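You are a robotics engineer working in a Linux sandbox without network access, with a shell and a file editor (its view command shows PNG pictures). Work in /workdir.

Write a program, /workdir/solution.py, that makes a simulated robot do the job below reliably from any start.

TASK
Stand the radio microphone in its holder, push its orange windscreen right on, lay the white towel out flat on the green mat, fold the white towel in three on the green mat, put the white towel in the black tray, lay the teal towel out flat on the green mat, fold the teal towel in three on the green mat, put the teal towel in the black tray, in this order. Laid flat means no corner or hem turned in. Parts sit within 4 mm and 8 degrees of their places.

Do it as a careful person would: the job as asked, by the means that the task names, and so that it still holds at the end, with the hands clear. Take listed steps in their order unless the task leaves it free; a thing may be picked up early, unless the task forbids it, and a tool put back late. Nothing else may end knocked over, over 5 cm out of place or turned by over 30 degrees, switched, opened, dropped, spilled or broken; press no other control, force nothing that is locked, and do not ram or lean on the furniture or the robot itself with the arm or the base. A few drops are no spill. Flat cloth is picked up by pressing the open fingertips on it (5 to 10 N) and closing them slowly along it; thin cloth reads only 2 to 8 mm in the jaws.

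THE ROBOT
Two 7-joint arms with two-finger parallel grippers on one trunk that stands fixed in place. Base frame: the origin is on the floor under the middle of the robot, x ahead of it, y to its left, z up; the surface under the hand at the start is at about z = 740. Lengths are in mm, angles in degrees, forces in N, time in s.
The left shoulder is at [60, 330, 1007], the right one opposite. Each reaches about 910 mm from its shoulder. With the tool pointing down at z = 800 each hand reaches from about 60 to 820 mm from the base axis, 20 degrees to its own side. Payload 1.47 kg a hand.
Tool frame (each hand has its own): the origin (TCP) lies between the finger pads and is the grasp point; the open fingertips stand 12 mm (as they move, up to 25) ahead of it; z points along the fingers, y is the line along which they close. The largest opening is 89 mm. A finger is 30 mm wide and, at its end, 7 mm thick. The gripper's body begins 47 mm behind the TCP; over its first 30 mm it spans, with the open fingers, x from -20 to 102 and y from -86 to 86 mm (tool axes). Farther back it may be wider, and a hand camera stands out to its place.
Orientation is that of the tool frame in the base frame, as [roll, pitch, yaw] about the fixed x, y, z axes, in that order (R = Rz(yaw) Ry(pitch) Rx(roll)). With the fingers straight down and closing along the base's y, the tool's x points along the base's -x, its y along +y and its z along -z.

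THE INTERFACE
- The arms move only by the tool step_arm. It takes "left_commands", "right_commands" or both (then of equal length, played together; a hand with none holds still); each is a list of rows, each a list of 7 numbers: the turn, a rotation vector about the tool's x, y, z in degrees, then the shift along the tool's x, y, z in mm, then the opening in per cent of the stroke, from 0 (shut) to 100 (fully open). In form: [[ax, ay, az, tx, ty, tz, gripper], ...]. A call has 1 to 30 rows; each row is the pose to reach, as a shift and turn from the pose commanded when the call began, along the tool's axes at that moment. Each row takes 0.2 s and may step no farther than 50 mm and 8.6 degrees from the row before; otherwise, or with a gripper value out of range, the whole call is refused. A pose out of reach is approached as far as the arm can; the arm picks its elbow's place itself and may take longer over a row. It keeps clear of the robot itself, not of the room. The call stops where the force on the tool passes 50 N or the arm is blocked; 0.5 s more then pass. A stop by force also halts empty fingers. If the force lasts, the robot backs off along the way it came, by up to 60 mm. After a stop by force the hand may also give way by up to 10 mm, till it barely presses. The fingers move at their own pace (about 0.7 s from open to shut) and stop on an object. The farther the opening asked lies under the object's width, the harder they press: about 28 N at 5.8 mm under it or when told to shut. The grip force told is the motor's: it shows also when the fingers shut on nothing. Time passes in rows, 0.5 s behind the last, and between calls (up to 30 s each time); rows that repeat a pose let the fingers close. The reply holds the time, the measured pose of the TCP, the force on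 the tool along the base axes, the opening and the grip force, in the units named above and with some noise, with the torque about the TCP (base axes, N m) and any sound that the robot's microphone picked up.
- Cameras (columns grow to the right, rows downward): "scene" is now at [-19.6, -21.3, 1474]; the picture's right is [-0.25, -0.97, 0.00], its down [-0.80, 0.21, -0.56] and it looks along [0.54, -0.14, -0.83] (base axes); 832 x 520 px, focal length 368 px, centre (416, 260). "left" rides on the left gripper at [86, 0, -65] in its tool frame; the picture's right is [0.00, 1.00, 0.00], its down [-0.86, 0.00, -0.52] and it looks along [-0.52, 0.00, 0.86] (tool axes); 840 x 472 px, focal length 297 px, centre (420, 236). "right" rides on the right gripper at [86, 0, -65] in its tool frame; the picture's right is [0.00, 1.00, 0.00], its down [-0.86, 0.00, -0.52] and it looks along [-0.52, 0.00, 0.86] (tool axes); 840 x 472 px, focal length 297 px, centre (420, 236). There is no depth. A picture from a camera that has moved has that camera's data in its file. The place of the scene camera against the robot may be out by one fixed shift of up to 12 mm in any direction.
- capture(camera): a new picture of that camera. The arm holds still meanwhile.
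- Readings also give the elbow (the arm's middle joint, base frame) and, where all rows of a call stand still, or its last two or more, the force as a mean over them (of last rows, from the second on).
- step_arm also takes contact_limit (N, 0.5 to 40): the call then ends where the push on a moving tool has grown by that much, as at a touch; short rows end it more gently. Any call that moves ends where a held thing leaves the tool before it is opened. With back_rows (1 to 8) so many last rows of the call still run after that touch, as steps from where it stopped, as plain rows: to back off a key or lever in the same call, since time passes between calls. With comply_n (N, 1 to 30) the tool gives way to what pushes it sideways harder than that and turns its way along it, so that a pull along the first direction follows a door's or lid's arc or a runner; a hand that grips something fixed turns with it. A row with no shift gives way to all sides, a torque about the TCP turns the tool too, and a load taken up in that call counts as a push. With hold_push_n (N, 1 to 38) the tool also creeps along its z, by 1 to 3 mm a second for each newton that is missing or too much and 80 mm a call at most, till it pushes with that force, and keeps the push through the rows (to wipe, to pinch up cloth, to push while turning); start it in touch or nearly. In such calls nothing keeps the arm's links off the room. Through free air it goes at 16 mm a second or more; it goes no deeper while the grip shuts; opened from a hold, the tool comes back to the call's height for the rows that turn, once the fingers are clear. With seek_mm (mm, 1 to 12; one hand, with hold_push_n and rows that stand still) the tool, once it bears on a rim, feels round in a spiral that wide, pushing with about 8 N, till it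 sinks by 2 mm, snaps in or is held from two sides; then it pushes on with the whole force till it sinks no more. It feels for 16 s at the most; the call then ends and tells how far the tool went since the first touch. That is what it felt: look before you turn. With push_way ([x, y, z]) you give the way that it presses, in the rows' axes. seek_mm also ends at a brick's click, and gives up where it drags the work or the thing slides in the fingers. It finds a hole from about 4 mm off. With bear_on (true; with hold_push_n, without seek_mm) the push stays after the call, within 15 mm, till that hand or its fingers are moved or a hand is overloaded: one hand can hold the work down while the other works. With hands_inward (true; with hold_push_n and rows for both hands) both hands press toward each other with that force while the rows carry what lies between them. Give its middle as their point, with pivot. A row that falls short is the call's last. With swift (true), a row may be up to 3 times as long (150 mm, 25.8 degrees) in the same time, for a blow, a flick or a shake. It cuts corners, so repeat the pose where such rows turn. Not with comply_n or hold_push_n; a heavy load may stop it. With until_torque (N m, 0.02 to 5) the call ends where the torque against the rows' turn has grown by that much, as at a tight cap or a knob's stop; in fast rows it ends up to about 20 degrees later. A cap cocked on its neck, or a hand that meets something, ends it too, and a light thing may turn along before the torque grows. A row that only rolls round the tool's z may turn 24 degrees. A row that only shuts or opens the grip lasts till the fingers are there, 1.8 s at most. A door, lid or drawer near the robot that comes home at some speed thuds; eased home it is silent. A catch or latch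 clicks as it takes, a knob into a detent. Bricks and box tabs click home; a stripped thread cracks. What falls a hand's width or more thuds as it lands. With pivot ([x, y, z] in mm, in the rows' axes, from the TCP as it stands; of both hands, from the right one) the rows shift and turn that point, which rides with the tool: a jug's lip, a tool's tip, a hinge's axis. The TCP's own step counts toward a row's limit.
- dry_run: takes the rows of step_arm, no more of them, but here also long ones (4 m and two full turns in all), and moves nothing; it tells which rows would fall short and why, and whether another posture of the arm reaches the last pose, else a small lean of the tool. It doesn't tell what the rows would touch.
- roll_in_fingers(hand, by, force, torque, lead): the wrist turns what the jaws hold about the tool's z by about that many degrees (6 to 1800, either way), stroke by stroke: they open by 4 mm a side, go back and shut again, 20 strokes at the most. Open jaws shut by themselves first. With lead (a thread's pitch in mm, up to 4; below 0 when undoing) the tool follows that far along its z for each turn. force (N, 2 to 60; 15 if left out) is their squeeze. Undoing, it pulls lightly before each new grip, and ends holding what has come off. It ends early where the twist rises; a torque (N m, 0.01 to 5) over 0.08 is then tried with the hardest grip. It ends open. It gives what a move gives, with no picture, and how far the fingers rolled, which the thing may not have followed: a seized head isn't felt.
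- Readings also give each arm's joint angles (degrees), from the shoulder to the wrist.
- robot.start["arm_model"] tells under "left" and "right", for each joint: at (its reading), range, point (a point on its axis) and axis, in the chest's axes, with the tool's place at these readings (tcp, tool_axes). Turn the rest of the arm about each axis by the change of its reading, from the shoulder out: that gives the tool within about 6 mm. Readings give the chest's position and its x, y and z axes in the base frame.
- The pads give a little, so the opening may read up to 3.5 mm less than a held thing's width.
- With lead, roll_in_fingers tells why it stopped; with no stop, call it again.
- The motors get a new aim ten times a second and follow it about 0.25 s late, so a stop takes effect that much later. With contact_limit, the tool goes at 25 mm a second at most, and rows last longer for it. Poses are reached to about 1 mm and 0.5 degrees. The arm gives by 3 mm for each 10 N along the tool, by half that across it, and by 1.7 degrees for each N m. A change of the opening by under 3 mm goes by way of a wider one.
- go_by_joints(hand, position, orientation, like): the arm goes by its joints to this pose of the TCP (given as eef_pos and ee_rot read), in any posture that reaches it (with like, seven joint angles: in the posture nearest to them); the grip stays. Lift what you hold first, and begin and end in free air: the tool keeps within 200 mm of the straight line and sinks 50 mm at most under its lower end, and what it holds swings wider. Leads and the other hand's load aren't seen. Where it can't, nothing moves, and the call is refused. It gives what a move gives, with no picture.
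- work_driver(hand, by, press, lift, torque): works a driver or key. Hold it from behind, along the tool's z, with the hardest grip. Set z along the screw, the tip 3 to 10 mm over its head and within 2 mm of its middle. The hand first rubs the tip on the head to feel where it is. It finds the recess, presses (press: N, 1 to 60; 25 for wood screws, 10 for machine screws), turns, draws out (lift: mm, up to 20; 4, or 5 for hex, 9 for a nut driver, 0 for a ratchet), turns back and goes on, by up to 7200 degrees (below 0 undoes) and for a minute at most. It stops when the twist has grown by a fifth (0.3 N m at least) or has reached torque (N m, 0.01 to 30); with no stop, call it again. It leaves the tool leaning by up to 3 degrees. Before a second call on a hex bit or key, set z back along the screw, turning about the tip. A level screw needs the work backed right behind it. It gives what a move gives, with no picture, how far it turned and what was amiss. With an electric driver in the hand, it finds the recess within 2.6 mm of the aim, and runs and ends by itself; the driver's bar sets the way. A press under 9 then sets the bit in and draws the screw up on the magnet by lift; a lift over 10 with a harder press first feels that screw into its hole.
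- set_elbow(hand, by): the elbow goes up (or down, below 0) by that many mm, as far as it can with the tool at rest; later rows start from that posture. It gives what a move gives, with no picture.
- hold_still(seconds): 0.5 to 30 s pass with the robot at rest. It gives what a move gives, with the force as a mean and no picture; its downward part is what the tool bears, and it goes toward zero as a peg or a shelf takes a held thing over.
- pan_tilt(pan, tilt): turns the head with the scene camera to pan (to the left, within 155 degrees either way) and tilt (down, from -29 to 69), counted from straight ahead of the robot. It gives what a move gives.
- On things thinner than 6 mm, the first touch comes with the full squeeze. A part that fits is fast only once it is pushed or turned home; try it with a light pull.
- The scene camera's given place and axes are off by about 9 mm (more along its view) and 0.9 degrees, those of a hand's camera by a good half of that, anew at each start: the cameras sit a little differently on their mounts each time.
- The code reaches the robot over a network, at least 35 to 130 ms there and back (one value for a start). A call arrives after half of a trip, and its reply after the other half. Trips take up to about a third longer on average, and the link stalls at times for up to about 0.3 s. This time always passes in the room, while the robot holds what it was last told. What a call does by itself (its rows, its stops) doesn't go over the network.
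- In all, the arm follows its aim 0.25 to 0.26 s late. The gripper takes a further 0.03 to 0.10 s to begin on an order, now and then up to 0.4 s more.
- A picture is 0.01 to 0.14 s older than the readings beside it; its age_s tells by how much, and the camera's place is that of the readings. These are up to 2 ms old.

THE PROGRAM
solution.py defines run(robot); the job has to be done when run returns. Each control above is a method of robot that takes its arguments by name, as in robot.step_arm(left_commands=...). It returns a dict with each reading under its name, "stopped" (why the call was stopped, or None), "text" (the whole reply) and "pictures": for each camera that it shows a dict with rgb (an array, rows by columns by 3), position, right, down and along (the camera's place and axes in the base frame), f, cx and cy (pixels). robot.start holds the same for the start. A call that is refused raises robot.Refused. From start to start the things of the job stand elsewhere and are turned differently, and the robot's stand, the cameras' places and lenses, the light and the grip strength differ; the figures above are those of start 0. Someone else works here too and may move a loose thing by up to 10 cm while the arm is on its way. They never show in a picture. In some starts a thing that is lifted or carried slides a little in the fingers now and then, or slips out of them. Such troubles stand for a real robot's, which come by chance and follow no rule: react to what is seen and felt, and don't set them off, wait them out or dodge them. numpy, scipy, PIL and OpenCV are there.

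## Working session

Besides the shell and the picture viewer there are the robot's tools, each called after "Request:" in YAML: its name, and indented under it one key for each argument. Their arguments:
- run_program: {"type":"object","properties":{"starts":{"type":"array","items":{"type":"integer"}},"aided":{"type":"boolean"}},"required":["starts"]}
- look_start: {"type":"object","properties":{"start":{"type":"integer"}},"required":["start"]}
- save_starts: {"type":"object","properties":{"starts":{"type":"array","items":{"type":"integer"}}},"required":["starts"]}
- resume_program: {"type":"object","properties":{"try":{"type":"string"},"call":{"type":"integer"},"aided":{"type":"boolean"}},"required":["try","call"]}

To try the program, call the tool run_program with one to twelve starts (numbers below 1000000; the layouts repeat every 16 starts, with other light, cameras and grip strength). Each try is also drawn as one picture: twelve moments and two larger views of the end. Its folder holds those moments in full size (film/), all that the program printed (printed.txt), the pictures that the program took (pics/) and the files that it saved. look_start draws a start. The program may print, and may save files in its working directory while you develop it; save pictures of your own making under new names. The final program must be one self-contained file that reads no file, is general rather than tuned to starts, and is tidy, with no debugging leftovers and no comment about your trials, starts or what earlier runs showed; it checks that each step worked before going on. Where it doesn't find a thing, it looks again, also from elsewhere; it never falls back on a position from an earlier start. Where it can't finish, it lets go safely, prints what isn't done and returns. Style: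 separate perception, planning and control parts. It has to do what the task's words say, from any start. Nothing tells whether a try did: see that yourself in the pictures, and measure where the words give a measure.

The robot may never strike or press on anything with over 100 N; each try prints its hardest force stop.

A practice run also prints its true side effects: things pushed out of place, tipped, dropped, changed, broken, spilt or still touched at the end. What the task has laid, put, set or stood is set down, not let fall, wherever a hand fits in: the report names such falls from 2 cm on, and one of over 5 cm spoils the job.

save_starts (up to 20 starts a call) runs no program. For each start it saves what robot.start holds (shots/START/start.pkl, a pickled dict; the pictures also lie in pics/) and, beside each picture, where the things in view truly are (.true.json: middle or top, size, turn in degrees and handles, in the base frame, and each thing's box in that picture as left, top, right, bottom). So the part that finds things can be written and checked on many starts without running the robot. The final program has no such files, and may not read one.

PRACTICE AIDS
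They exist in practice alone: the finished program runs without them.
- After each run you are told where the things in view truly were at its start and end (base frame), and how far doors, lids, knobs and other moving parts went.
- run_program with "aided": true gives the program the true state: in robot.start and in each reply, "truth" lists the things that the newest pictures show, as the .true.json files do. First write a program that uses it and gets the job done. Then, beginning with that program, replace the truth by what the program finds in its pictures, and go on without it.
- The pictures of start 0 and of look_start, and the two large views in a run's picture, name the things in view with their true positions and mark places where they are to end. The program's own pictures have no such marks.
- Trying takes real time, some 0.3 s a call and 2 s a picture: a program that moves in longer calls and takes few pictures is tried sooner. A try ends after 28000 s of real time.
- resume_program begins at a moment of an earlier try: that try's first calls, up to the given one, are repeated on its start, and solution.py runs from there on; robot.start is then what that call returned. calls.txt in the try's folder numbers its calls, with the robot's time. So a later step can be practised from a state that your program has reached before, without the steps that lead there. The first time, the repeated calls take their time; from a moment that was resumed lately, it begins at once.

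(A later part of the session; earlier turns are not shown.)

```bash
cd /workdir && cat src/c_arms.py src/c1_station.py src/dbg.py
```

```text
# ----------------------------------------------------------------------------
# Control: moving the arms
# ----------------------------------------------------------------------------

class Arms:
    """Turns poses in the base frame into the robot's calls and keeps its newest readings."""

    GIVE = np.array([0.15, 0.15, 0.3])       # mm for each newton, along the tool's axes

    def __init__(self, robot):
        self.robot = robot
        self.readings = dict(robot.start)
        self.chain = {hand: Chain(robot.start["arm_model"][hand], robot.start["chest position"],
                                  robot.start["chest axes"]) for hand in HANDS}
        self.aim = {hand: self.pose(hand) for hand in HANDS}
        self.opening = {hand: 0.0 if self.readings[hand + "_grip_force"] > 5 else self.gap(hand)
                        for hand in HANDS}

    def pose(self, hand):
        angles = Rotation.from_euler("xyz", self.readings[hand + "_ee_rot"], degrees=True)
        return Pose(np.array(self.readings[hand + "_eef_pos"], float), angles.as_matrix())

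    def joints(self, hand):
        return np.array(self.readings[hand + "_joint angles"], float)

    def gap(self, hand):
        return self.readings[hand + "_finger_gap"]

    def force(self, hand):
        return np.array(self.readings.get(hand + "_mean force", self.readings[hand + "_force"]), float)

    def call(self, control, **arguments):
        try:
            self.readings = getattr(self.robot, control)(**arguments)
        except self.robot.Refused as refusal:
            raise Trouble(f"{control} was refused: {refusal}") from refusal
        return self.readings

    def settle(self, seconds=0.5):
        """Waits, and bases the next moves of unloaded hands on where they truly are."""
        self.call("hold_still", seconds=seconds)
        for hand in HANDS:
            if norm(self.force(hand)) < 3.5:
                self.aim[hand] = self.pose(hand)

    def route(self, hand, goals):
        return self.chain[hand].route(self.aim[hand], goals, self.joints(hand), empty=self.opening[hand] > 1)

    def _rows(self, hand, poses, widths):
        aim = self.aim[hand]
        return [np.r_[turn_vector(aim.R.T @ pose.R), aim.to_tool(pose.p), min(100, 100 * width / STROKE)].tolist()
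                for pose, width in zip(poses, widths)]

    def would_meet(self, goals, openings):
        """Whether the arms would be in each other's way, going through these poses."""
        rows = {hand + "_commands": self._rows(hand, way, [openings[hand]] * len(way)) for hand, way in goals.items()}
        try:
            return "the other arm" in self.robot.dry_run(**rows)["text"]
        except self.robot.Refused:
            return False

    def play(self, paths, openings=None, **options):
        """Plays one pose a row for each hand. Returns why the robot stopped, or None."""
        count = len(next(iter(paths.values())))
        widths = {hand: np.linspace(self.opening[hand], (openings or {}).get(hand, self.opening[hand]),
                                    count + 1)[1:] for hand in paths}
        for first in range(0, count, 30):
            part = slice(first, first + 30)
            rows = {hand + "_commands": self._rows(hand, path[part], widths[hand][part])
                    for hand, path in paths.items()}
            stopped = self.call("step_arm", **rows, **options)["stopped"]
            halted = bool(stopped)
            for hand, path in paths.items():
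                wanted, reached = path[part][-1], self.pose(hand)
                miss, twist = norm(wanted.p - reached.p), norm(turn_vector(wanted.R.T @ reached.R))
                short = f"{hand} hand out of reach" in self.readings["text"] and (miss > 3 or twist > 1)
                if "hold_push_n" in options:
                    self.aim[hand] = reached.shifted(-reached.R @ (self.GIVE * (self.force(hand) @ reached.R)))
                else:
                    self.aim[hand] = reached if halted or short else wanted
                if short and not stopped and (miss > 10 or twist > 5):
                    stopped = f"the {hand} hand fell short"
                self.opening[hand] = widths[hand][part][-1]
            if stopped:
                return stopped
        return None

    def glide(self, goals, openings=None, speed=210.0, least_rows=1, **options):
        """Moves the hands together through their poses, on straight legs. Returns as `play` does."""
        goals = {hand: [way] if isinstance(way, Pose) else list(way) for hand, way in goals.items()}
        legs = {}
        for hand, way in goals.items():
            route = self.route(hand, way)
            legs[hand] = list(zip([self.aim[hand]] + way, way, route[0] if route else np.zeros(len(way))))
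        lengths = np.max([[self._rows_for(*leg, speed) for leg in legs[hand]] for hand in legs], axis=0) + 1e-6
        steps = np.ones(max(least_rows, int(np.ceil(lengths.sum()))))
        if speed > 50:
            steps = np.r_[0.5, steps[1:], 0.5, 0.2]
        progress = np.interp(np.cumsum(steps) / steps.sum(), np.r_[0, np.cumsum(lengths)] / lengths.sum(),
                             np.arange(len(lengths) + 1))
        paths = {hand: [] for hand in legs}
        for hand, value in itertools.product(legs, progress):
            index = min(int(value), len(lengths) - 1)
            start, goal, extra = legs[hand][index]
            paths[hand] += between(start, goal, [value - index], extra)
        return self.play(paths, openings, **options)

    @staticmethod
    def _rows_for(start, goal, extra_roll, speed):
        tenth = between(start, goal, [0.1], extra_roll)[0]
        return max(norm(goal.p - start.p) / (0.2 * speed), 10 * norm(turn_vector(start.R.T @ tenth.R)) / 7.6)

    def move(self, goals, openings=None, **options):
        """A move through free air; any stop is trouble."""
        stopped = self.glide(goals, openings, **options)
        if stopped:
            raise Trouble(stopped)

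    def grip(self, openings, rows=1, **options):
        return self.play({hand: [self.aim[hand]] * rows for hand in openings}, openings, **options)

    def touch(self, hand, way, force, speed=25.0):
        """Moves by `way` at most, until the hand meets something. Tells whether it did."""
        return bool(self.glide({hand: self.aim[hand].shifted(way)}, speed=speed, contact_limit=force))

    def by_joints(self, hand, pose, like):
        angles = Rotation.from_matrix(pose.R).as_euler("xyz", degrees=True)
        self.call("go_by_joints", hand=hand, position=pose.p.tolist(), orientation=angles.tolist(),
                  like=[float(angle) for angle in like])
        self.aim[hand] = self.pose(hand)


# ----------------------------------------------------------------------------
# Control: looking
# ----------------------------------------------------------------------------

class Station:
    """The arms and their calibrated cameras at the table."""

    REST_JOINTS = (0, -20, 0, 120, 0, 80, 0)

    def __init__(self, robot):
        self.robot, self.arms = robot, Arms(robot)
        self.mat, self.mounts, self.casts = None, {}, {}

    def look(self, camera):
        picture = self.robot.capture(camera=camera)["pictures"][camera]
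        return View(camera, picture, self.mounts.get(camera, np.zeros(6)), self.casts.get(camera, (0.0, 0.0)))

    def look_from(self, hand, eye, target, camera_side=AHEAD):
        self.make_room_for(hand)
        self.arms.move({hand: look_pose(eye, target, camera_side)}, {hand: STROKE})
        self.arms.settle()
        return self.look(hand)

    def rest(self, hand):
        pose = Pose(np.array([430.0, 330 * SIDE[hand], 1060]), pointing_down(0))
        self.arms.by_joints(hand, pose, self.REST_JOINTS)

    def make_room_for(self, hand):
        """Takes the other, empty hand out to its side."""
        other = OTHER[hand]
        aside = Pose(np.array([400.0, self.mat.centre[1] + 560 * SIDE[other], 1060]), self.watch_pose(other).R)
        if norm(self.arms.aim[other].p - aside.p) > 10:
            self.arms.move({other: aside}, speed=240)

    def watch_pose(self, hand):
        """A pose beside the mat from which the hand camera sees all of it."""
        outward = SIDE[hand] * LEFT
        foot = self.mat.centre + 55 * AHEAD
        return look_pose(foot + 350 * outward + 400 * UP, foot + 75 * outward, outward)

    def withdraw(self, hands=HANDS):
        """Takes empty hands straight up, then to where they watch the mat."""
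        arms = self.arms
        ways = {hand: [self.reachable(hand, [arms.aim[hand].at_height(max(arms.aim[hand].p[2], 900))])[0],
                       self.watch_pose(hand)] for hand in hands}
        if any(norm(way[-1].p - arms.aim[hand].p) > 10 for hand, way in ways.items()):
            arms.move(ways, {hand: STROKE for hand in hands})
        for hand in hands:
            if abs(arms.joints(hand)[1]) > 55 or abs(arms.joints(hand)[2]) > 100:
                self.rest(hand)
                arms.move({hand: self.watch_pose(hand)})
        arms.settle()

    def reachable(self, hand, poses):
        """The poses, each leant as little as lets the hand go through all of them."""
        chain, start, joints, way = self.arms.chain[hand], self.arms.aim[hand], self.arms.joints(hand), []
        for pose in poses:
            for option in leaning(pose, chain.shoulder):
                route = chain.route(start, [option], joints)
                if route:
                    break
            else:
                raise OutOfReach(f"the {hand} hand cannot reach {np.round(pose.p)}")
            way.append(option)
            start, joints = option, route[1]
        return way

    def watch_mat(self):
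        self.withdraw()
        return [self.look(camera) for camera in HANDS + ("scene",)]

    def prepare(self):
        """Finds the mat and calibrates all three cameras on it."""
        for hand in HANDS:
            self.rest(hand)
        for pan in (-3, -25, 20):
            self.arms.call("pan_tilt", pan=pan, tilt=56)
            self.arms.settle()
            self.mat = find_mat(self.look("scene"))
            if self.mat:
                break
        else:
            raise Trouble("the green mat is not in sight")
        views = [View(camera, picture) for camera, picture in self.robot.start["pictures"].items() if camera in HANDS]
        views += [self.look(hand) for hand in HANDS] + self.watch_mat()
        self.mat, self.mounts = calibrate(views, self.mat)
        self.casts = {view.camera: colour_cast(view, self.mat) for view in views[-3:]}



import pickle as _pickle, time as _time, traceback as _tb
np.set_printoptions(precision=1, suppress=True, linewidth=200)
def OUT(*a):
    with open('trace.txt', 'a') as f: f.write(' '.join(map(str, a)) + '\n')
class Spy:
    def __init__(s, robot):
        s.robot = robot; s.start = dict(robot.start); s.Refused = robot.Refused; s.n = 0; s.t0 = _time.time(); s.seen = {}; s.log = []
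        if 'arm_model' not in s.start or 'left_eef_pos' not in s.start:
            s.start.update(robot.hold_still(seconds=0.5)); s.n += 1
            s.start.setdefault('arm_model', ARM_MODEL)
        s.read = {k: v for k, v in s.start.items() if k not in ('pictures', 'text', 'truth')}
        s.note(robot.start)
    def note(s, r):
        for t in r.get('truth') or []: s.seen[t['name']] = t
    def save(s):
        _pickle.dump(s.log, open('log.pkl', 'wb'))
    def __getattr__(s, name):
        def f(**kw):
            s.n += 1
            try: r = getattr(s.robot, name)(**kw)
            except s.Refused as e:
                OUT('#%d %s REFUSED %s' % (s.n, name, e)); raise
            s.note(r)
            if 'left_eef_pos' in r: s.read.update({k: v for k, v in r.items() if k not in ('pictures', 'text', 'truth')})
            if name == 'dry_run': OUT('#%d dry' % s.n, r['text'][:150])
            elif name == 'capture':
                c = kw['camera']; p = dict(r['pictures'][c]); p['rgb'] = cv2.imencode('.png', p['rgb'])[1]
                s.log.append(dict(n=s.n, cam=c, pic=p, truth=dict(s.seen), read=dict(s.read)))
                OUT('#%d capture %s [%d]' % (s.n, c, len(s.log) - 1))
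            else:
                hs = [h for h in HANDS if h + '_commands' in kw or kw.get('hand') == h or name == 'hold_still']
                extra = [l for l in r['text'].split('\n') if not l.startswith(('left_', 'right_', 'time', 'chest', 'head', 'left joints', 'right joints'))]
                o = {k: (np.round(v, 1).tolist() if isinstance(v, (list, float)) else v) for k, v in kw.items() if 'commands' not in k and k not in ('hand', 'position', 'orientation', 'like')}
                rows = max([len(v) for k, v in kw.items() if 'commands' in k] or [0])
                OUT('#%d %s%s t=%.0f/%.0f' % (s.n, name[:4], rows or '', s.read['time'], _time.time() - s.t0), o or '',
                    *['%s %s q%s f%s gap %s/%.0f' % (h[0].upper(), np.round(s.read[h + '_eef_pos'], 1).tolist(), ','.join('%.0f' % q for q in s.read[h + '_joint angles']), np.round(r.get(h + '_mean force', s.read[h + '_force']), 1).tolist(), s.read[h + '_finger_gap'], s.read[h + '_grip_force']) for h in hs],
                    ' | '.join(extra).replace("the force on the tool changed by as much as was asked; the commanded pose now lies on the row's line, as far along as the tool got", 'TOUCH'))
            return r
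        return f
_run = run
def run(robot):
    global SPY
    SPY = Spy(robot)
    try: _run(SPY)
    except Exception: OUT("EXC", " < ".join("%s:%d" % (f.name, f.lineno) for f in _tb.extract_tb(__import__("sys").exc_info()[2])[::-1]), _tb.format_exc().splitlines()[-1])
    finally: SPY.save()
ARM_MODEL = {'left': {'at': [-74.5, -19.64, 37.22, 111.47, 11.76, 84.55, 139.93], 'range': [[-175.0, 175.0], [-116.0, 118.0], [-175.0, 175.0], [-3.0, 181.0], [-175.0, 175.0], [-95.0, 178.0], [-175.0, 175.0]], 'point': [[60.0, 330.0, 0.0], [60.0, 330.0, 0.0], [33.7, 235.1, 276.0], [74.8, 264.5, 290.0], [351.5, 476.5, 332.8], [351.5, 476.5, 332.8], [409.6, 525.4, 235.7]], 'axis': [[0.0, 0.0, -1.0], [-0.9636, 0.2673, 0.0], [0.0898, 0.3239, -0.9418], [-0.6151, 0.7618, 0.2033], [-0.7618, -0.6407, 0.0956], [-0.6436, 0.7654, 0.0004], [0.0007, 0.0001, 1.0]], 'slides': [False, False, False, False, False, False, False], 'tcp': [409.5, 525.4, 85.9], 'tool_axes': [[-1.0, 0.0001, 0.0007], [0.0001, 1.0, -0.0001], [-0.0007, -0.0001, -1.0]]}, 'right': {'at': [73.2, -45.52, -39.52, 122.62, -27.12, 94.92, -139.37], 'range': [[-175.0, 175.0], [-116.0, 118.0], [-175.0, 175.0], [-3.0, 181.0], [-175.0, 175.0], [-95.0, 178.0], [-175.0, 175.0]], 'point': [[60.0, -330.0, 0.0], [60.0, -330.0, 0.0], [-0.4, -530.1, 205.3], [39.8, -512.6, 234.2], [317.2, -321.0, 332.3], [317.2, -321.0, 332.3], [374.8, -271.4, 235.3]], 'axis': [[0.0, 0.0, 1.0], [-0.9573, 0.289, 0.0], [-0.2062, -0.683, 0.7007], [-0.6096, 0.6498, 0.454], [0.7559, 0.6491, 0.0858], [-0.6515, 0.7587, -0.0001], [0.0001, 0.0, -1.0]], 'slides': [False, False, False, False, False, False, False], 'tcp': [374.9, -271.4, 85.5], 'tool_axes': [[-1.0, -0.0003, -0.0001], [-0.0003, 1.0, 0.0], [0.0001, 0.0, -1.0]]}}
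def NOTE(towel, kind, promise, pinches):
    t = SPY.seen.get(towel.colour + ' towel', {}); o = towel.outline; b = o.fitted_box()
    OUT('>>', towel.colour, kind, '%.2f cov %.2f box' % (promise, o.coverage), b.size, 'dev %.0f' % np.abs(b.margin(o.places)).max(), np.array(t.get('own_corners', []), int).tolist(), t.get('lies_open'), t.get('top_z'))
    SPY.log.append(dict(cam='note', n=SPY.n, colour=towel.colour, kind=kind, promise=promise, pinches=[(p.edge, p.inward, p.bite, p.width) for p in pinches], patch=(o.patch.origin, o.patch.shape, o.patch.step)))
    SPY.save()
def print(*a): OUT('PRINT', *a)
```

```bash
cd /workdir && cat src/b1_mat.py src/b2_towel.py src/p1_towel.py
```

```text
# ----------------------------------------------------------------------------
# Perception: the mat, which also serves to calibrate the cameras
# ----------------------------------------------------------------------------

@dataclass
class Rectangle:
    centre: np.ndarray
    yaw: float
    size: np.ndarray

    @classmethod
    def enclosing(cls, places):
        """The smallest rectangle round the places, its first side the one nearer to the x axis."""
        centre, size, yaw = cv2.minAreaRect(np.ascontiguousarray(places[:, :2], np.float32))
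        swapped = abs(wrap(yaw, 180)) > 45
        return cls(at_height(centre, TABLE_Z), wrap(yaw, 90), np.array(size[::-1] if swapped else size))

    @property
    def axes(self):
        return np.array([heading(self.yaw), heading(self.yaw + 90)])

    def to_base(self, local):
        return self.centre + np.asarray(local, float) @ self.axes

    def to_local(self, places):
        return (places - self.centre) @ self.axes.T

    def margin(self, places):
        """How far the places lie inside the rectangle."""
        return np.min(self.size / 2 - np.abs(self.to_local(places)), axis=-1)


def mat_coloured(view):
    return (view.redness < -0.2) & (view.blueness < -0.18) & (view.brightness > 25)


def find_mat(view):
    patch = Patch.around([450, -100], np.array([900, 1500]), step=3)
    parts = blobs(opened(view.from_above(mat_coloured(view), patch, outside=0) > 0.5, 3), 1500)
    if not parts:
        return None
    found = Rectangle.enclosing(patch.place(np.argwhere(np.any(parts, axis=0))))
    return Rectangle(found.centre, found.yaw, MAT_SIZE) if np.all(abs(found.size - MAT_SIZE) < 45) else None


def mat_marks(view, mat, with_grid):
    """Pixels on the mat's edges and grid lines, as rows of (column, row, mat axis, place on that axis)."""
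    reach = 8 if with_grid else 30
    across, along = np.arange(-reach, reach + 0.1, 0.5), np.arange(-15.0, 16, 2)
    greenness = view.smooth[..., 1] - view.smooth[..., 0]
    green, marks = mat_coloured(view), []
    for axis in (0, 1):
        half, other = mat.size[axis] / 2, mat.size[1 - axis] / 2 // 50 * 50
        grid = np.arange(-150.0, 151, 50) if with_grid else []
        for line, station in itertools.product([-half, half, *grid], np.arange(25 - other, other, 50)):
            outward = mat.axes[axis] * (np.sign(line) or 1)
            middle = mat.centre + line * mat.axes[axis] + station * mat.axes[1 - axis]
            places = middle + across[:, None, None] * outward + along[:, None] * mat.axes[1 - axis]
            if not view.shows(places).all():
                continue
            pixels = view.project(places)
            on_mat, brightness = sample(green, pixels).mean(axis=1), sample(view.brightness, pixels)
            if brightness.min() < 40:
                continue
            if abs(line) == half:
                if on_mat[:4].min() < 0.9 or on_mat[-4:].max() > 0.1:
                    continue
                rise = -np.gradient(sample(greenness, pixels).mean(axis=1))
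            else:
                rise = brightness.mean(axis=1)
                rise = rise - np.linspace(rise[:4].mean(), rise[-4:].mean(), len(rise))
                if on_mat[[0, -1]].min() < 0.9 or not 3 < rise.max() < 90:
                    continue
            weights = np.maximum(rise - 0.5 * rise.max(), 0)
            offset = np.average(across, weights=weights)
            if np.average((across - offset) ** 2, weights=weights) < 9:
                marks.append([*view.project(middle + offset * outward), axis, line])
    return np.array(marks).reshape(-1, 4)


def calibrate(views, mat):
    """Fits the mat's place and each camera's mounting error to pictures of the mat."""
    cameras = ("scene",) + HANDS
    spread = np.repeat([[1.0, 12.0], [0.5, 4.0], [0.5, 4.0]], 3, axis=1).ravel()

    def apply(values):
        mounts = dict(zip(cameras, values[3:].reshape(3, 6)))
        for view in views:
            view.remount(mounts[view.camera])
        return Rectangle(at_height(values, TABLE_Z), values[2], MAT_SIZE), mounts

    def misfit(values, all_marks):
        trial, _ = apply(values)
        errors = [values[3:] / spread]
        for view, marks in zip(views, all_marks):
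            local = trial.to_local(view.on_level(marks[:, :2], TABLE_Z))
            errors.append(np.where(marks[:, 2] == 0, *local.T) - marks[:, 3])
        return np.concatenate(errors)

    values = np.r_[mat.centre[:2], mat.yaw, np.zeros(18)]
    for with_grid in (False, True):
        mat, _ = apply(values)
        all_marks = [mat_marks(view, mat, with_grid) for view in views]
        values = least_squares(misfit, values, args=(all_marks,), loss="soft_l1", x_scale="jac").x
    return apply(values)


def colour_cast(view, mat):
    """Redness and blueness of the grey table round the mat."""
    places = Patch.around(mat.centre, mat.size + 70, step=4).places()
    ring = places[(mat.margin(places) < -10) & view.shows(places)]
    redness, blueness, brightness = (sample(image, view.project(ring))
                                     for image in (view.redness, view.blueness, view.brightness))
    grey = (brightness > 70) & (abs(redness) < 0.2)
    return np.median(redness[grey]), np.median(blueness[grey])


# ----------------------------------------------------------------------------
# Perception: towels and the tray
# ----------------------------------------------------------------------------

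CLOTH_Z = TABLE_Z + 3
TRAY_SIZE = np.array([250.0, 350.0])
TRAY_FLOOR = TABLE_Z + 4
TRAY_RIM = TABLE_Z + 25


def towel_likeness(view, colour, mat):
    """Above zero where a pixel has the towel's colour."""
    if colour == "teal":
        return np.minimum.reduce([view.blueness + 0.17, 0.09 - view.blueness, -0.3 - view.redness])
    pixels = np.moveaxis(np.indices(view.brightness.shape)[::-1], 0, -1)
    before_mat = mat.margin(view.on_level(pixels, TABLE_Z)) > 4
    yellowness = -cv2.GaussianBlur(view.blueness, (0, 0), 0.8)
    unlike_table = yellowness - np.interp(view.brightness, [170, 215, 240], [0.055, 0.035, -0.03])
    return np.minimum.reduce([view.redness + 0.18, 0.25 - view.redness, (view.brightness - 32) / 100,
                              np.where(before_mat, 1.0, 3 * unlike_table)])


@dataclass
class Hem:
    """The outline from a corner on, for as long as it runs smoothly."""
    places: np.ndarray
    inward: np.ndarray
    heights: np.ndarray

    @property
    def length(self):
        return Outline.SPACING * (len(self.places) - 1)

    def at(self, distance):
        index = int(np.clip(distance / Outline.SPACING, 0, len(self.places) - 1))
        return self.places[index], self.inward[index]


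@dataclass
class Corner:
    place: np.ndarray
    inward: np.ndarray
    angle: float
    bluntness: float
    height: float
    hems: tuple

    @property
    def trust(self):
        """From 0 to 1: how much this looks like a single one of the towel's own corners."""
        shortest = min(hem.length for hem in self.hems)
        doubt = (((self.angle - 91) / 17) ** 2 + (max(self.bluntness - 2, 0) / 3) ** 2
                 + (max(self.height - 3, 0) / 12) ** 2 + (max(45 - shortest, 0) / 25) ** 2)
        return float(np.exp(-doubt))


class Outline:
    """A towel's footprint, cut from views that look at it from different sides.

    Along a hem that lies on the table the views agree; at a raised fold they part.
    """

    SPACING = 2.0

    def __init__(self, views, patch, depths, mask):
        self.patch, self.mask = patch, mask
        cells = np.argwhere(mask)
        self.centre = patch.place(cells.mean(axis=0))
        self.coverage = len(cells) * patch.step ** 2 / TOWEL_SIDE ** 2
        self.places = self._trace(patch, mask)
        self.box = Rectangle.enclosing(self.places)
        self.tangents = unit(np.roll(self.places, -4, axis=0) - np.roll(self.places, 4, axis=0))
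        self.inward = np.cross(UP, self.tangents)
        self.heights = self._edge_heights(views, depths)
        self.corners = self._find_corners()

    @classmethod
    def find(cls, views, colour, mat, patch):
        depths, votes = [], 0
        for view in views:
            likeness = towel_likeness(view, colour, mat)
            if view.camera in HANDS:
                likeness[FINGER_ROW:] = np.nan
            above = view.from_above(likeness, patch, CLOTH_Z)
            cloth = ndimage.binary_fill_holes(closed(above > 0, 2))
            unseen = np.isnan(above)
            depths.append(np.where(unseen, np.nan, depth_inside(cloth | unseen) * patch.step))
            votes = votes + (cloth & ~unseen)
        footprint = ~np.any(np.array(depths) < 0, axis=0) & (votes >= min(2, len(views)))
        parts = [part for part in blobs(opened(footprint, 2), 6000 / patch.step ** 2)
                 if part[:, 0].sum() * patch.step < 200]       # not the cream wall on the right
        return cls(views, patch, depths, ndimage.binary_fill_holes(parts[0])) if parts else None

    def _trace(self, patch, mask):
        """Evenly spaced places round the mask, counterclockwise from above."""
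        contours, _ = cv2.findContours(mask.astype(np.uint8), cv2.RETR_EXTERNAL, cv2.CHAIN_APPROX_NONE)
        ring = patch.place(max(contours, key=len)[:, 0, ::-1])
        if np.cross(ring, np.roll(ring, -1, axis=0))[:, 2].sum() < 0:
            ring = ring[::-1]
        ring = ndimage.gaussian_filter1d(ring, 1.2, axis=0, mode="wrap")
        ring = np.vstack([ring, ring[:1]])
        run = np.r_[0, np.cumsum(norm(np.diff(ring, axis=0)))]
        stations = np.arange(0, run[-1], self.SPACING)
        return np.column_stack([np.interp(stations, run, column) for column in ring.T])

    def _edge_heights(self, views, depths):
        """How high the cloth stands at each place of the outline, by parallax."""
        overhangs = np.array([self.patch.read(depth, self.places) for depth in depths]).T
        slopes = np.array([np.sum(self.inward * (view.pose.p - self.places), axis=1) / (view.pose.p[2] - TABLE_Z)
                           for view in views]).T
        heights = np.full(len(self.places), np.inf)
        for a, b in itertools.permutations(range(len(views)), 2):
            lever = slopes[:, b] - slopes[:, a]
            height = np.abs(overhangs[:, b] - overhangs[:, a]) / np.maximum(lever, 0.35)
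            heights = np.fmin(heights, np.where(lever > 0.35, height, np.nan))
        return np.where(np.isfinite(heights), heights, 6.0)

    def _find_corners(self):
        count, corners = len(self.places), []
        ahead, behind = (unit(np.roll(self.places, -12 * way, axis=0) - self.places) for way in (1, -1))
        bend = (180 - angle_between(ahead, behind)) * np.sign(np.cross(ahead, behind)[:, 2])
        for index in np.flatnonzero((bend > 42) & (bend == ndimage.maximum_filter1d(bend, 19, mode="wrap"))):
            flanks = [(index + way * np.arange(3, 15)) % count for way in (1, -1)]
            middles = [self.places[flank].mean(axis=0) for flank in flanks]
            ways = [unit(np.polyfit(np.arange(12), self.places[flank], 1)[0]) for flank in flanks]
            along = np.linalg.lstsq(np.column_stack([ways[0], -ways[1]]), middles[1] - middles[0], rcond=None)[0]
            apex = middles[0] + along[0] * ways[0]
            bluntness = norm(self.places - apex).min()
            height = np.mean([np.median(self.heights[flank]) for flank in flanks])
            corners.append(Corner(apex if bluntness < 5 else self.places[index], unit(sum(ways)),
                                  angle_between(*ways), bluntness, height,
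                                  (self._hem(index, 1), self._hem(index, -1))))
        return corners

    def _hem(self, index, way):
        order = (index + way * np.arange(int(1.05 * TOWEL_SIDE / self.SPACING) + 12)) % len(self.places)
        tangents = self.tangents[order]
        kinks = np.r_[np.zeros(11), angle_between(tangents[6:-10], tangents[16:])]
        ends = np.flatnonzero((kinks > 27) | (angle_between(tangents[:len(kinks)], tangents[9]) > 55) & (kinks > 0))
        last = ends[0] + np.argmax(kinks[ends[0]:ends[0] + 9]) if len(ends) else len(kinks)
        order = order[:min(last, int(1.02 * TOWEL_SIDE / self.SPACING)) + 1]
        inward = self.inward[order[np.clip(np.arange(len(order)), 6, len(order) - 6)]]
        return Hem(self.places[order], unit(ndimage.uniform_filter1d(inward, 11, axis=0)), self.heights[order])

    def fitted_box(self):
        """The rectangle through the middle of the outline's four sides."""
        box = self.box
        for _ in range(2):
            local = box.to_local(self.places)
            lines = np.zeros((2, 2, 2))
            for axis, end in itertools.product((0, 1), (0, 1)):
                side = local[(abs(local[:, 1 - axis]) < 0.4 * box.size[1 - axis])
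                             & ((self.inward @ box.axes[axis] < 0) == end)]
                if len(side) < 5:
                    return box
                lines[axis, end] = np.polyfit(side[:, 1 - axis], side[:, axis], 1)
            slope = np.average([-lines[0, :, 0].mean(), lines[1, :, 0].mean()], weights=box.size[::-1] ** 2)
            box = Rectangle(box.to_base(lines[:, :, 1].mean(axis=1)), box.yaw + np.degrees(np.arctan(slope)),
                            np.abs(lines[:, 1, 1] - lines[:, 0, 1]))
        return box

    def is_rectangle(self, least, most, slack):
        """Whether the footprint is a whole rectangle with sides between `least` and `most`."""
        box = self.fitted_box()
        corners = box.to_base(np.array([[1, 1], [1, -1], [-1, 1], [-1, -1]]) * box.size / 2)
        missing = max(norm(self.places - corner).min() for corner in corners)
        return bool(np.all(box.size >= least) and np.all(box.size <= most)
                    and np.abs(box.margin(self.places)).max() < slack and missing < 1.4 * slack)


def find_tray(view):
    """The tray, by the thin dark line of its rim."""
    patch = Patch.around([420, 330], np.array([720, 960]), step=3)
    shade = np.log(view.from_above(view.brightness, patch, TRAY_RIM - 10, outside=100) + 10)
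    lines = np.minimum(cv2.morphologyEx(shade, cv2.MORPH_BLACKHAT, disc(6)), 0.6)
    stencil = Patch.around([0, 0], 444, step=3).places()
    best, tray = 0.2, None
    for yaw in np.arange(-60.0, 61, 1.5):
        rim = np.exp(-((Rectangle(TABLE_Z * UP, yaw, TRAY_SIZE).margin(stencil) - 2) / 4) ** 2)
        match = cv2.filter2D(lines, -1, (rim / rim.sum()).astype(np.float32), borderType=cv2.BORDER_CONSTANT)
        if match.max() > best:
            best = match.max()
            tray = Rectangle(patch.place(np.unravel_index(match.argmax(), match.shape)), yaw, TRAY_SIZE)
    return tray


def look_pose(eye, target, camera_side):
    """The pose from which the hand camera at `eye` sees `target` in the part that the fingers leave free."""
    R = tool_axes(target - eye, camera_side) @ turn([0, 16, 0])
    return Pose(eye - R @ HAND_CAMERA, R)


def leaning(pose, shoulder):
    """The pose, then ever more leaning ones with the fingertips at the same place."""
    outward = level(pose.p - shoulder)
    axis = np.cross(unit(outward), UP)
    yield pose
    for lean in (4, 8, 12, 17, 22, 27, 32, 38, 45):
        tilted = pose.turned(axis * (lean if norm(outward) > 400 else -lean), pose.tip)
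        yield tilted.shifted(12 * np.sin(np.radians(lean)) * UP)


# ----------------------------------------------------------------------------
# Planning: where to take a towel
# ----------------------------------------------------------------------------

CORNER_INSET = 20.0


@dataclass
class Pinch:
    """One finger comes down outside `edge`, the other `bite` inside it."""
    edge: np.ndarray
    inward: np.ndarray
    bite: float = 38.0
    width: float = 42.0
    dip: float = 0.0         # degrees by which the outer finger stands lower

    def pose(self, z, flipped):
        middle = self.edge + (self.bite - self.width / 2) * self.inward
        pose = Pose(at_height(middle, z), pointing_down(azimuth(self.inward) + (90 if flipped else -90)))
        return pose.turned(self.dip * np.cross(self.inward, UP), pose.tip)


def tip_pinch(outline, place):
    """A pinch at a point that sticks out of the outline."""
    cloth = outline.patch.place(np.argwhere(outline.mask)[::7])
    return Pinch(place, unit(cloth[norm(cloth - place) < 50].mean(axis=0) - place), 48.0, 48.0)


def hem_trust(hem):
    return np.interp(np.mean(hem.heights < 5), [0.2, 0.7], [0.3, 1.0])


def two_hand_options(outline):
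    """(promise, kind, pinches) for each way to lift the towel with both hands.

    Two neighbouring corners open it fully. A corner with a long piece of its hem, or with
    a place beside the opposite corner, leaves a whole hem in the open for the next lift.
    """
    corners = [corner for corner in outline.corners if corner.trust > 0.1]
    for corner, hem in ((corner, hem) for corner in corners for hem in corner.hems):
        trust = corner.trust ** 0.5 * hem_trust(hem)
        if hem.length >= 175:
            yield (trust * np.interp(hem.length, [175, 260, 290], [0.55, 0.85, 1.0]), "hem",
                   [Pinch(*hem.at(CORNER_INSET)), Pinch(*hem.at(hem.length - CORNER_INSET))])
        far = outline.places[np.argmax(norm(outline.places - corner.place))]
        if hem.length >= 55 and norm(far - corner.place) > 325:
            far_trust = max([0.6] + [other.trust for other in corners if norm(other.place - far) < 25])
            yield (trust * far_trust * np.interp(hem.length, [55, 110], [0.35, 0.6]), "skew",
                   [Pinch(*hem.at(min(hem.length - 15, 125))), tip_pinch(outline, far)])
    for first, second in itertools.permutations(corners, 2):
        line, hems = second.place - first.place, (first.hems[0], second.hems[1])
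        skew = max(angle_between(hem.at(30)[0] - hem.places[0], way * line) for hem, way in zip(hems, (1, -1)))
        yield ((first.trust * second.trust) ** 0.5 * np.interp(skew, [20, 65], [1, 0])
               * np.interp(norm(line), [150, 170, 280, 312, 320], [0, 0.7, 1.1, 1.1, 0]), "corners",
               [Pinch(*hem.at(CORNER_INSET)) for hem in hems])


def one_hand_options(outline):
    """(promise, kind, pinches) for hanging the towel from one place, best a corner."""
    reach = norm(outline.places - outline.centre)
    for corner in outline.corners:
        yield (0.1 + 0.1 * corner.trust ** 0.5 * norm(corner.place - outline.centre) / reach.max(), "hang",
               [Pinch(corner.place, corner.inward, 48.0, 48.0)])
    for index in np.flatnonzero(reach == ndimage.maximum_filter1d(reach, 25, mode="wrap")):
        yield 0.125 * reach[index] / reach.max(), "hang", [tip_pinch(outline, outline.places[index])]


def side_pinches(outline, box, axis, end, stations, **shape):
    """Pinches on one side of a rectangular outline, at `stations` along that side."""
    inward = -end * box.axes[axis]
    side = outline.places[outline.inward @ inward > 0.5]
    along = box.to_local(side)[:, 1 - axis]
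    return [Pinch(side[np.argmin(abs(along - station))], inward, **shape) for station in stations]
```

```bash
cd /workdir && cat src/c3_towel.py src/e4.py; cat t5.py t4.py mv.py
```

```text
# ----------------------------------------------------------------------------
# Control: one towel
# ----------------------------------------------------------------------------

class Towel:
    """Lays one towel out, folds it and stows it; every step ends with a look at the result."""

    LOW = TABLE_Z + TIP + 7          # the fingertips are just above a layer or two of cloth
    CURTAIN = TABLE_Z + TIP + 305    # the towel hangs free from two corners
    DANGLE = TABLE_Z + TIP + 440     # it hangs free from one

    def __init__(self, station, colour):
        self.station, self.arms, self.mat, self.colour = station, station.arms, station.mat, colour
        self.middle = self.mat.centre + np.clip(-self.mat.centre[1], -50, 50) * LEFT
        self.outline = None

    # -- seeing ---------------------------------------------------------------

    def survey(self):
        """Finds the towel's outline, on the mat or elsewhere on the table."""
        views = self.station.watch_mat()
        self.outline = Outline.find(views, self.colour, self.mat, Patch.around(self.mat.centre, self.mat.size + [60, 160]))
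        if self.outline is None or self.mat.margin(self.outline.places).min() < -70:
            centre = self._search(views[-1])
            hand = "left" if centre[1] > 100 else "right"
            eye = at_height([max(centre[0], 380), centre[1]], 1170)
            views = [self.station.look_from(hand, eye + shift, centre)
                     for shift in (np.array([80, -190 * SIDE[hand], 0]), np.zeros(3))]
            patch = Patch.around([398, centre[1]], np.array([440, 400]))
            self.outline = Outline.find(views, self.colour, self.mat, patch)
        if self.outline is None:
            raise Trouble(f"the {self.colour} towel is not in sight")
        return self.outline

    def _search(self, scene):
        table = Patch.around([398, self.mat.centre[1] - 85], np.array([432, 1450]), step=2)
        found = Outline.find([scene], self.colour, self.mat, table)
        for hand in reversed(HANDS):
            if found is None:
                target = self.mat.centre + 480 * SIDE[hand] * LEFT - 30 * AHEAD
                found = Outline.find([self.station.look_from(hand, target + 500 * UP, target)], self.colour, self.mat, table)
        if found is None:
            raise Trouble(f"the {self.colour} towel is not in sight")
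        return found.centre

    def is_flat(self):
        return (self.outline.is_rectangle(TOWEL_SIDE - 10, TOWEL_SIDE + 15, slack=10)
                and self.mat.margin(self.outline.places).min() > 0)

    # -- handling -------------------------------------------------------------

    def _approach(self, hand, pinch, flipped):
        pose = pinch.pose(self.LOW, flipped)
        return [pose.at_height(870), pose.shifted(0.4 * pinch.dip * UP)]

    def _plan_pair(self, pinches, onward):
        """The ways of the left and the right hand to their pinches; `onward` tells where they go next."""
        ways, line = {}, pinches["left"].edge - pinches["right"].edge
        for hand, pinch in pinches.items():
            wanted = unit(SIDE[hand] * line) + 0.3 * AHEAD
            for flipped in sorted((False, True), key=lambda flip: -pinch.pose(0, flip).R[:, 0] @ wanted):
                way = self._approach(hand, pinch, flipped)
                try:
                    ways[hand] = self.station.reachable(hand, way + onward(hand, way[-1]))[:2]
                    break
                except Trouble:
                    continue
            else:
                raise OutOfReach(f"the {hand} hand cannot reach the {self.colour} towel")
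        if self.arms.would_meet(ways, {hand: pinch.width for hand, pinch in pinches.items()}):
            raise OutOfReach("the arms would be in each other's way")
        return ways

    def _pinch(self, pinches, ways):
        """Presses the open fingertips on the cloth and closes them slowly along it."""
        arms = self.arms
        widths = {hand: pinch.width for hand, pinch in pinches.items()}
        arms.move({hand: way[0] for hand, way in ways.items()}, widths)
        arms.move({hand: way[1] for hand, way in ways.items()}, speed=140)
        for _ in range(4):
            arms.grip(widths, rows=2, hold_push_n=7)
            if all(arms.force(hand)[2] > 3 for hand in pinches):
                break
        arms.grip(dict.fromkeys(pinches, 0.0), rows=5, hold_push_n=7)
        arms.move({hand: arms.aim[hand].shifted(15 * UP) for hand in pinches})
        self._check_hold(pinches)

    def _check_hold(self, hands):
        for hand in hands:
            if self.arms.gap(hand) < 1.0:
                raise Trouble(f"the {hand} hand does not hold the {self.colour} towel")

    def _let_go(self, hands, width=44.0):
        self.arms.grip({hand: width for hand in hands}, rows=2)
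        self.arms.move({hand: self.arms.aim[hand].backed(70) for hand in hands})

    def put_down(self):
        """Brings whatever is still held down to the mat, and opens the hands."""
        arms = self.arms
        shut = [hand for hand in HANDS if arms.opening[hand] < 1]
        holding = [hand for hand in shut if arms.gap(hand) >= 1.0 and arms.aim[hand].p[2] > self.LOW + 25]
        if len(holding) == 1:
            self.station.withdraw([hand for hand in HANDS if hand not in holding])
        if holding:
            shift = level(self.middle - np.mean([arms.aim[hand].p for hand in holding], axis=0))
            ways = {hand: self.station.reachable(hand, [arms.aim[hand].shifted(shift),
                                                        arms.aim[hand].shifted(shift - 90 * AHEAD).at_height(800)])
                    for hand in holding}
            arms.move(ways)
        shut = [hand for hand in shut if arms.opening[hand] < 1]
        if shut:
            self._let_go(shut)

    def _stretch(self):
        """Parts the hands until the cloth between them is taut, then eases it."""
        arms = self.arms
        room = (400 - norm(arms.aim["left"].p - arms.aim["right"].p)) / 2
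        taut = arms.glide({hand: arms.aim[hand].shifted(room * SIDE[hand] * LEFT) for hand in HANDS},
                          speed=15, contact_limit=2.5)
        self._check_hold(HANDS)
        if taut:
            arms.move({hand: arms.aim[hand].shifted(-3 * SIDE[hand] * LEFT) for hand in HANDS})

    def _hang_and_lay(self, pinch):
        """Hangs the towel from one place and draws it out over the mat."""
        hand = "left" if pinch.edge[1] > self.mat.centre[1] + 230 else "right"
        start = self.mat.centre + (240 if hand == "left" else -400) * LEFT - 15 * AHEAD
        end = self.mat.centre - 190 * SIDE[hand] * LEFT - 15 * AHEAD
        outward = unit(level(pinch.edge - self.arms.chain[hand].shoulder)) + AHEAD
        flipped = pinch.pose(0, True).R[:, 0] @ outward > 0
        way = self._approach(hand, pinch, flipped)
        trailing = pointing_down(0)
        way = self.station.reachable(hand, way + [
            Pose(at_height(self.outline.centre, 1120), way[0].R), Pose(at_height(start, self.DANGLE), trailing),
            Pose(at_height(end + 0.07 * (start - end), self.LOW + 20), trailing),
            Pose(at_height(end, self.LOW + 3), trailing)])
        self.station.make_room_for(hand)
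        self._pinch({hand: pinch}, {hand: way})
        self.arms.move({hand: way[2:4]})
        self._check_hold([hand])
        self.arms.move({hand: way[4:]}, speed=170)
        self._let_go([hand])

    def _spread_and_lay(self, pinches):
        """Lifts the towel by two places, pulls it taut between them and draws it out over the mat."""
        line = pinches["left"].edge - pinches["right"].edge
        straighten = turn(wrap(90 - azimuth(line)) * UP)
        heads = -1.0 if (straighten @ sum(pinch.inward for pinch in pinches.values()))[0] > 0 else 1.0

        def onward(hand, pose):
            camera = azimuth(straighten @ pose.R[:, 0])
            if abs(wrap(camera - 90, 180)) < 50:
                camera -= wrap(camera - 90, 180)
            place = self.middle + SIDE[hand] * np.clip(norm(line) / 2 - 14, 70, 150) * LEFT
            return [pose.at_height(880)] + [
                Pose(at_height(place + heads * run * AHEAD, z), pointing_down(camera))
                for run, z in ((-195, self.CURTAIN), (85, self.LOW + 18), (125, self.LOW))]

        ways = self._plan_pair(pinches, onward)
        self._pinch(pinches, ways)
        ways = {hand: self.station.reachable(hand, onward(hand, ways[hand][1])) for hand in HANDS}
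        self.arms.move({hand: way[:2] for hand, way in ways.items()})
        self._stretch()
        parted = {hand: (self.arms.aim[hand].p - way[1].p) * LEFT for hand, way in ways.items()}
        self.arms.move({hand: self.station.reachable(hand, [pose.shifted(parted[hand]) for pose in way[2:]])
                        for hand, way in ways.items()}, speed=150)
        self._let_go(HANDS)

    # -- the steps ------------------------------------------------------------

    def _open_further(self, failed, stuck):
        """Carries out the most promising lift that the arms can make and that has not just failed."""
        options = list(one_hand_options(self.outline))
        if self.mat.margin(self.outline.centre) > 40:
            options += [option for option in two_hand_options(self.outline) if option[0] > (0.85 if stuck else 0.2)]
        for promise, kind, pinches in sorted(options, key=lambda option: -option[0]):
            places = np.array([pinch.pose(0, False).p for pinch in pinches])
            repeats = sum(len(old) == len(places) and norm(old.mean(axis=0) - places.mean(axis=0)) < 20 for old in failed)
            if places[:, 0].min() < 200 or repeats >= 2:
                continue
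            NOTE(self, kind, promise, pinches)
            for order in itertools.permutations(sorted(pinches, key=lambda pinch: -pinch.edge[1])):
                if order[0].edge[1] < order[-1].edge[1] - 60:
                    continue
                try:
                    if kind == "hang":
                        self._hang_and_lay(order[0])
                    else:
                        self._spread_and_lay(dict(zip(HANDS, order)))
                    failed.clear()
                    return kind
                except OutOfReach as trouble:
                    print("skip", trouble)
                    self.put_down()
                except Trouble as trouble:
                    print(f"Laying out the {self.colour} towel: {trouble}; trying again.")
                    failed.append(places)
                    self.put_down()
                    return None
        raise Trouble(f"no hand can take the {self.colour} towel")

    def lay_flat(self):
        futile, failed = 0, []
        self.survey()
        for _ in range(8):
            if self.is_flat():
                return
            before = self.outline.coverage
            kind = self._open_further(failed, stuck=futile >= 2)
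            gain = self.survey().coverage - before
            if kind:
                futile = 0 if kind == "hang" or gain > 0.05 or self.outline.coverage > 0.8 else futile + 1
        raise Trouble(f"the {self.colour} towel would not lie flat")

    def _fold_side(self, box, end, travel):
        """Carries the near (end -1) or the far (end 1) hem `travel` inward, over the rest."""
        inward, span = -end * box.axes[0], box.size[1] / 2 - CORNER_INSET
        pinches = side_pinches(self.outline, box, 0, end, (span, -span), bite=FOLD_BITE, width=FOLD_BITE + 4)
        NOTE(self, "fold", travel, pinches)
        axis = np.cross(UP, inward)

        def onward(hand, pose):
            hem = pose.p - (pinches[0].bite - pinches[0].width / 2) * inward
            radius = travel / 2 - pinches[0].bite
            way = []
            for angle, lean in ((45, 0), (90, 0.3), (135, 0.7), (180, 1.0)):
                run = travel / 2 - radius * np.cos(np.radians(angle))
                tip = at_height(hem + run * inward, TABLE_Z + 8 + 10 * lean + 0.85 * radius * np.sin(np.radians(angle)))
                way.append(tip_pose(tip, turn(FOLD_LEAN * lean * axis) @ pose.R))
            return way

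        chosen = dict(zip(HANDS, pinches))
        ways = self._plan_pair(chosen, onward)
        self._pinch(chosen, ways)
        self.arms.move({hand: self.station.reachable(hand, onward(hand, ways[hand][1])) for hand in HANDS},
                       speed=100)
        self._check_hold(HANDS)
        self.station.look("right")
        self._let_go(HANDS, 30.0)
        self.station.look("right")

    def fold(self):
        box = self.outline.fitted_box()
        self._fold_side(box, -1, 186 - FOLD_BITE / 2)
        box = self.survey().fitted_box()
        self._fold_side(box, 1, box.size[0] + 5 - FOLD_BITE / 2)
        self.survey()

    def stow(self, slot):
        box = self.outline.fitted_box()
        tray = find_tray(self.station.look("scene"))
        goal = tray.to_base([slot, 0])
        shape = [dict(bite=48., width=54., dip=8.), dict(bite=78., width=70.), dict(bite=60., width=66.), dict(bite=36., width=44., dip=14.)][CARRY]
        pinches = [side_pinches(self.outline, box, 1, end, [0], **shape)[0] for end in (1, -1)]
        NOTE(self, "stow", 0, pinches)

        def onward(hand, pose):
            there = pose.turned((tray.yaw - box.yaw) * UP, box.centre).shifted(goal - box.centre)
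            return [pose.at_height(850), there.at_height(850), there.at_height(self.LOW + 6)]

        chosen = dict(zip(HANDS, pinches))
        ways = self._plan_pair(chosen, onward)
        self._pinch(chosen, ways)
        ways = {hand: self.station.reachable(hand, onward(hand, self.arms.aim[hand])) for hand in HANDS}
        self.arms.move({hand: way[:1] for hand, way in ways.items()}, speed=120)
        self.station.look("scene"); self.station.look("right")
        self.arms.move({hand: way[1:] for hand, way in ways.items()}, speed=120)
        self._let_go(HANDS, 50.0)
        self.station.withdraw()
        self.station.look_from("left", goal + [60, -200, 230], goal, -LEFT)


def run(robot):
    global FOLD_BITE, FOLD_LEAN, CARRY
    v = int(robot.robot.start['pictures']['scene']['f'] * 10)
    station = Station(robot); station.prepare(); robot.log.append(dict(cam='cal', mat=(station.mat.centre, station.mat.yaw), mounts=station.mounts, casts=station.casts))
    try:
        h = np.array(robot.seen['microphone holder']['centre']); w = np.array(robot.seen['foam windscreen']['centre']); m = (h + w) / 2
        for eye, t in (([600, h[1] - 90, 960], h), ([720, h[1] + 30, 1000], h + [-50, 50, 0]), ([620, w[1] - 100, 960], w), ([580, w[1] + 30, 960], m)):
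            station.look_from('right', np.array(eye), t)
    except Trouble as t: OUT('look', t)
    for k, (colour, slot) in enumerate((("white", 55), ("teal", -55))):
        CARRY = (v + k) % 4; FOLD_BITE = (30., 38.)[(v // 4 + k) % 2]; FOLD_LEAN = 0
        OUT('VARIANT', CARRY, FOLD_BITE, FOLD_LEAN)
        towel = Towel(station, colour)
        towel.lay_flat(); towel.fold(); towel.stow(slot); NOTE(towel, 'end', 0, [])
from mv import *
import time
def layout(i):
    s,T=start(i); ch={h:Chain(s['arm_model'][h],s['chest position'],s['chest axes']) for h in HANDS}
    if i in STARTS:
        vs,T,mat=micdata(i); V=vs[:3]; P=Patch.around([760,-60],np.array([480,900]),2)
        return ch,find_holder(V,P),find_lying_microphone(V,P),find_windscreen(V,P),find_board(V,P),mat.centre
    c=lambda n:np.array(T[n]['centre']); a=heading(T['radio microphone']['yaw']+90); m=Part(c('radio microphone')-95*a,a,MICROPHONE)
    return ch,Part(c('microphone holder')-26*UP,UP,HOLDER),m,Part(c('foam windscreen')-28.5*UP,UP,WINDSCREEN),Rectangle(at_height(m.centre+39*np.cross(UP,a),740),azimuth(a)+90,BOARD_SIZE),np.array(T['green mat']['top'])
def desc(t,ch):
    if not t: return 'NONE'
    f=lambda P:'%.0f/%.0f'%(azimuth(np.cross(UP,P.R[:,1])),np.degrees(np.arctan2(P.R[2,0],-P.R[2,2])))
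    c=ch[t.hand]; q=c.route(c.forward(READY_JOINTS)[0],[t.grasp.backed(STAND_OFF),t.grasp]+t.way+[t.release],READY_JOINTS)[1]
    return '%s %s>%s q%s'%(t.hand[0],f(t.grasp),f(t.release),','.join('%.0f'%x for x in q))
if __name__=='__main__':
  for i in range(16):
    ch,h,m,w,b,mc=layout(i); S={k:c.shoulder for k,c in ch.items()}; o=[]; t0=time.time()
    if i==0: print(ch['right'].forward(READY_JOINTS)[0].p)
    if not stands_firm(h,b):
        r=Room(h,[m,w],b); t=r.first_feasible(ch,levelling_transfers(h,r,S['right'])); o.append('LEVEL %.0f '%b.margin(h.foot))
        if t: h2=h.carried(t.grasp,t.release); o[-1]+='by %.0f to %.0f'%(norm(h2.centre-h.centre),b.margin(h2.foot)); h=h2
    for k in range(3):
        sm=standing_in(h); t=Room(w,[h,sm],b).first_feasible(ch,covering_transfers(w,sm,S['right']))
        if t: o.append('COVER '+desc(t,ch)); break
        t=Room(w,[h,m],b).first_feasible(ch,windscreen_staging_transfers(w,mc+[60,60,0],S)); o.append('STAGE '+desc(t,ch))
        if not t: break
        w=w.carried(t.grasp,t.release)
    o.append('MIC '+desc(Room(m,[h,w],b).first_feasible(ch,standing_transfers(m,h,S['right'])),ch))
    print(i,' | '.join(o),'%.1fs'%(time.time()-t0))
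from mv import *
import time
P=Patch.around([760,-60],np.array([480,900]),2)
ims=[]
def drawpart(im,v,p):
    X,n,e=silhouette_edges(v,p,2.5)
    for u in v.project(X): cv2.circle(im,tuple(np.round(u*16).astype(int)),8,(0,255,0),-1,16,4)
if __name__=='__main__':
  for i in STARTS:
    vs,T,mat=micdata(i)
    for sel in ([0,1,2],[3,6,0]):
        V=[vs[k] for k in sel]; o=[]; t=time.time()
        for f,name in ((find_holder,'microphone holder'),(find_windscreen,'foam windscreen'),(find_lying_microphone,'radio microphone')):
            p=f(V,P); o.append('%s t%.0f/%d az%.0f s%.2f'%(p.centre-T[name]['centre'],p.tilt,T[name]['tilt'],wrap(azimuth(p.axis)-T[name]['yaw']-90),fit_to_edges(p,V,(2.5,))[1]) if p else 'NONE')
        b=find_board(V,P); o.append('%s %.1f'%((b.centre-T['vocal board']['centre'])[:2],wrap(b.yaw-T['vocal board']['yaw'],90)) if b else 'NONE')
        print(i,' | '.join(o),'%.1fs'%(time.time()-t))
from dev import *
STARTS=[2,3,5,7,8,9,10,11,12,13,14,15]
def micdata(i):
    f=f'tmp/mic{i}.pkl'
    if not os.path.exists(f):
        L=load(f'008_start{i}'); k=[j for j,e in enumerate(L) if e['cam']=='cal'][0]
        pickle.dump((L[k],L[k-3:k]+L[k+1:k+5]),open(f,'wb'))
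    cal,ps=pickle.load(open(f,'rb'))
    return [View(p['cam'],p['pic'],cal['mounts'][p['cam']],cal['casts'][p['cam']]) for p in ps],ps[-1]['truth'],Rectangle(cal['mat'][0],cal['mat'][1],MAT_SIZE)
```

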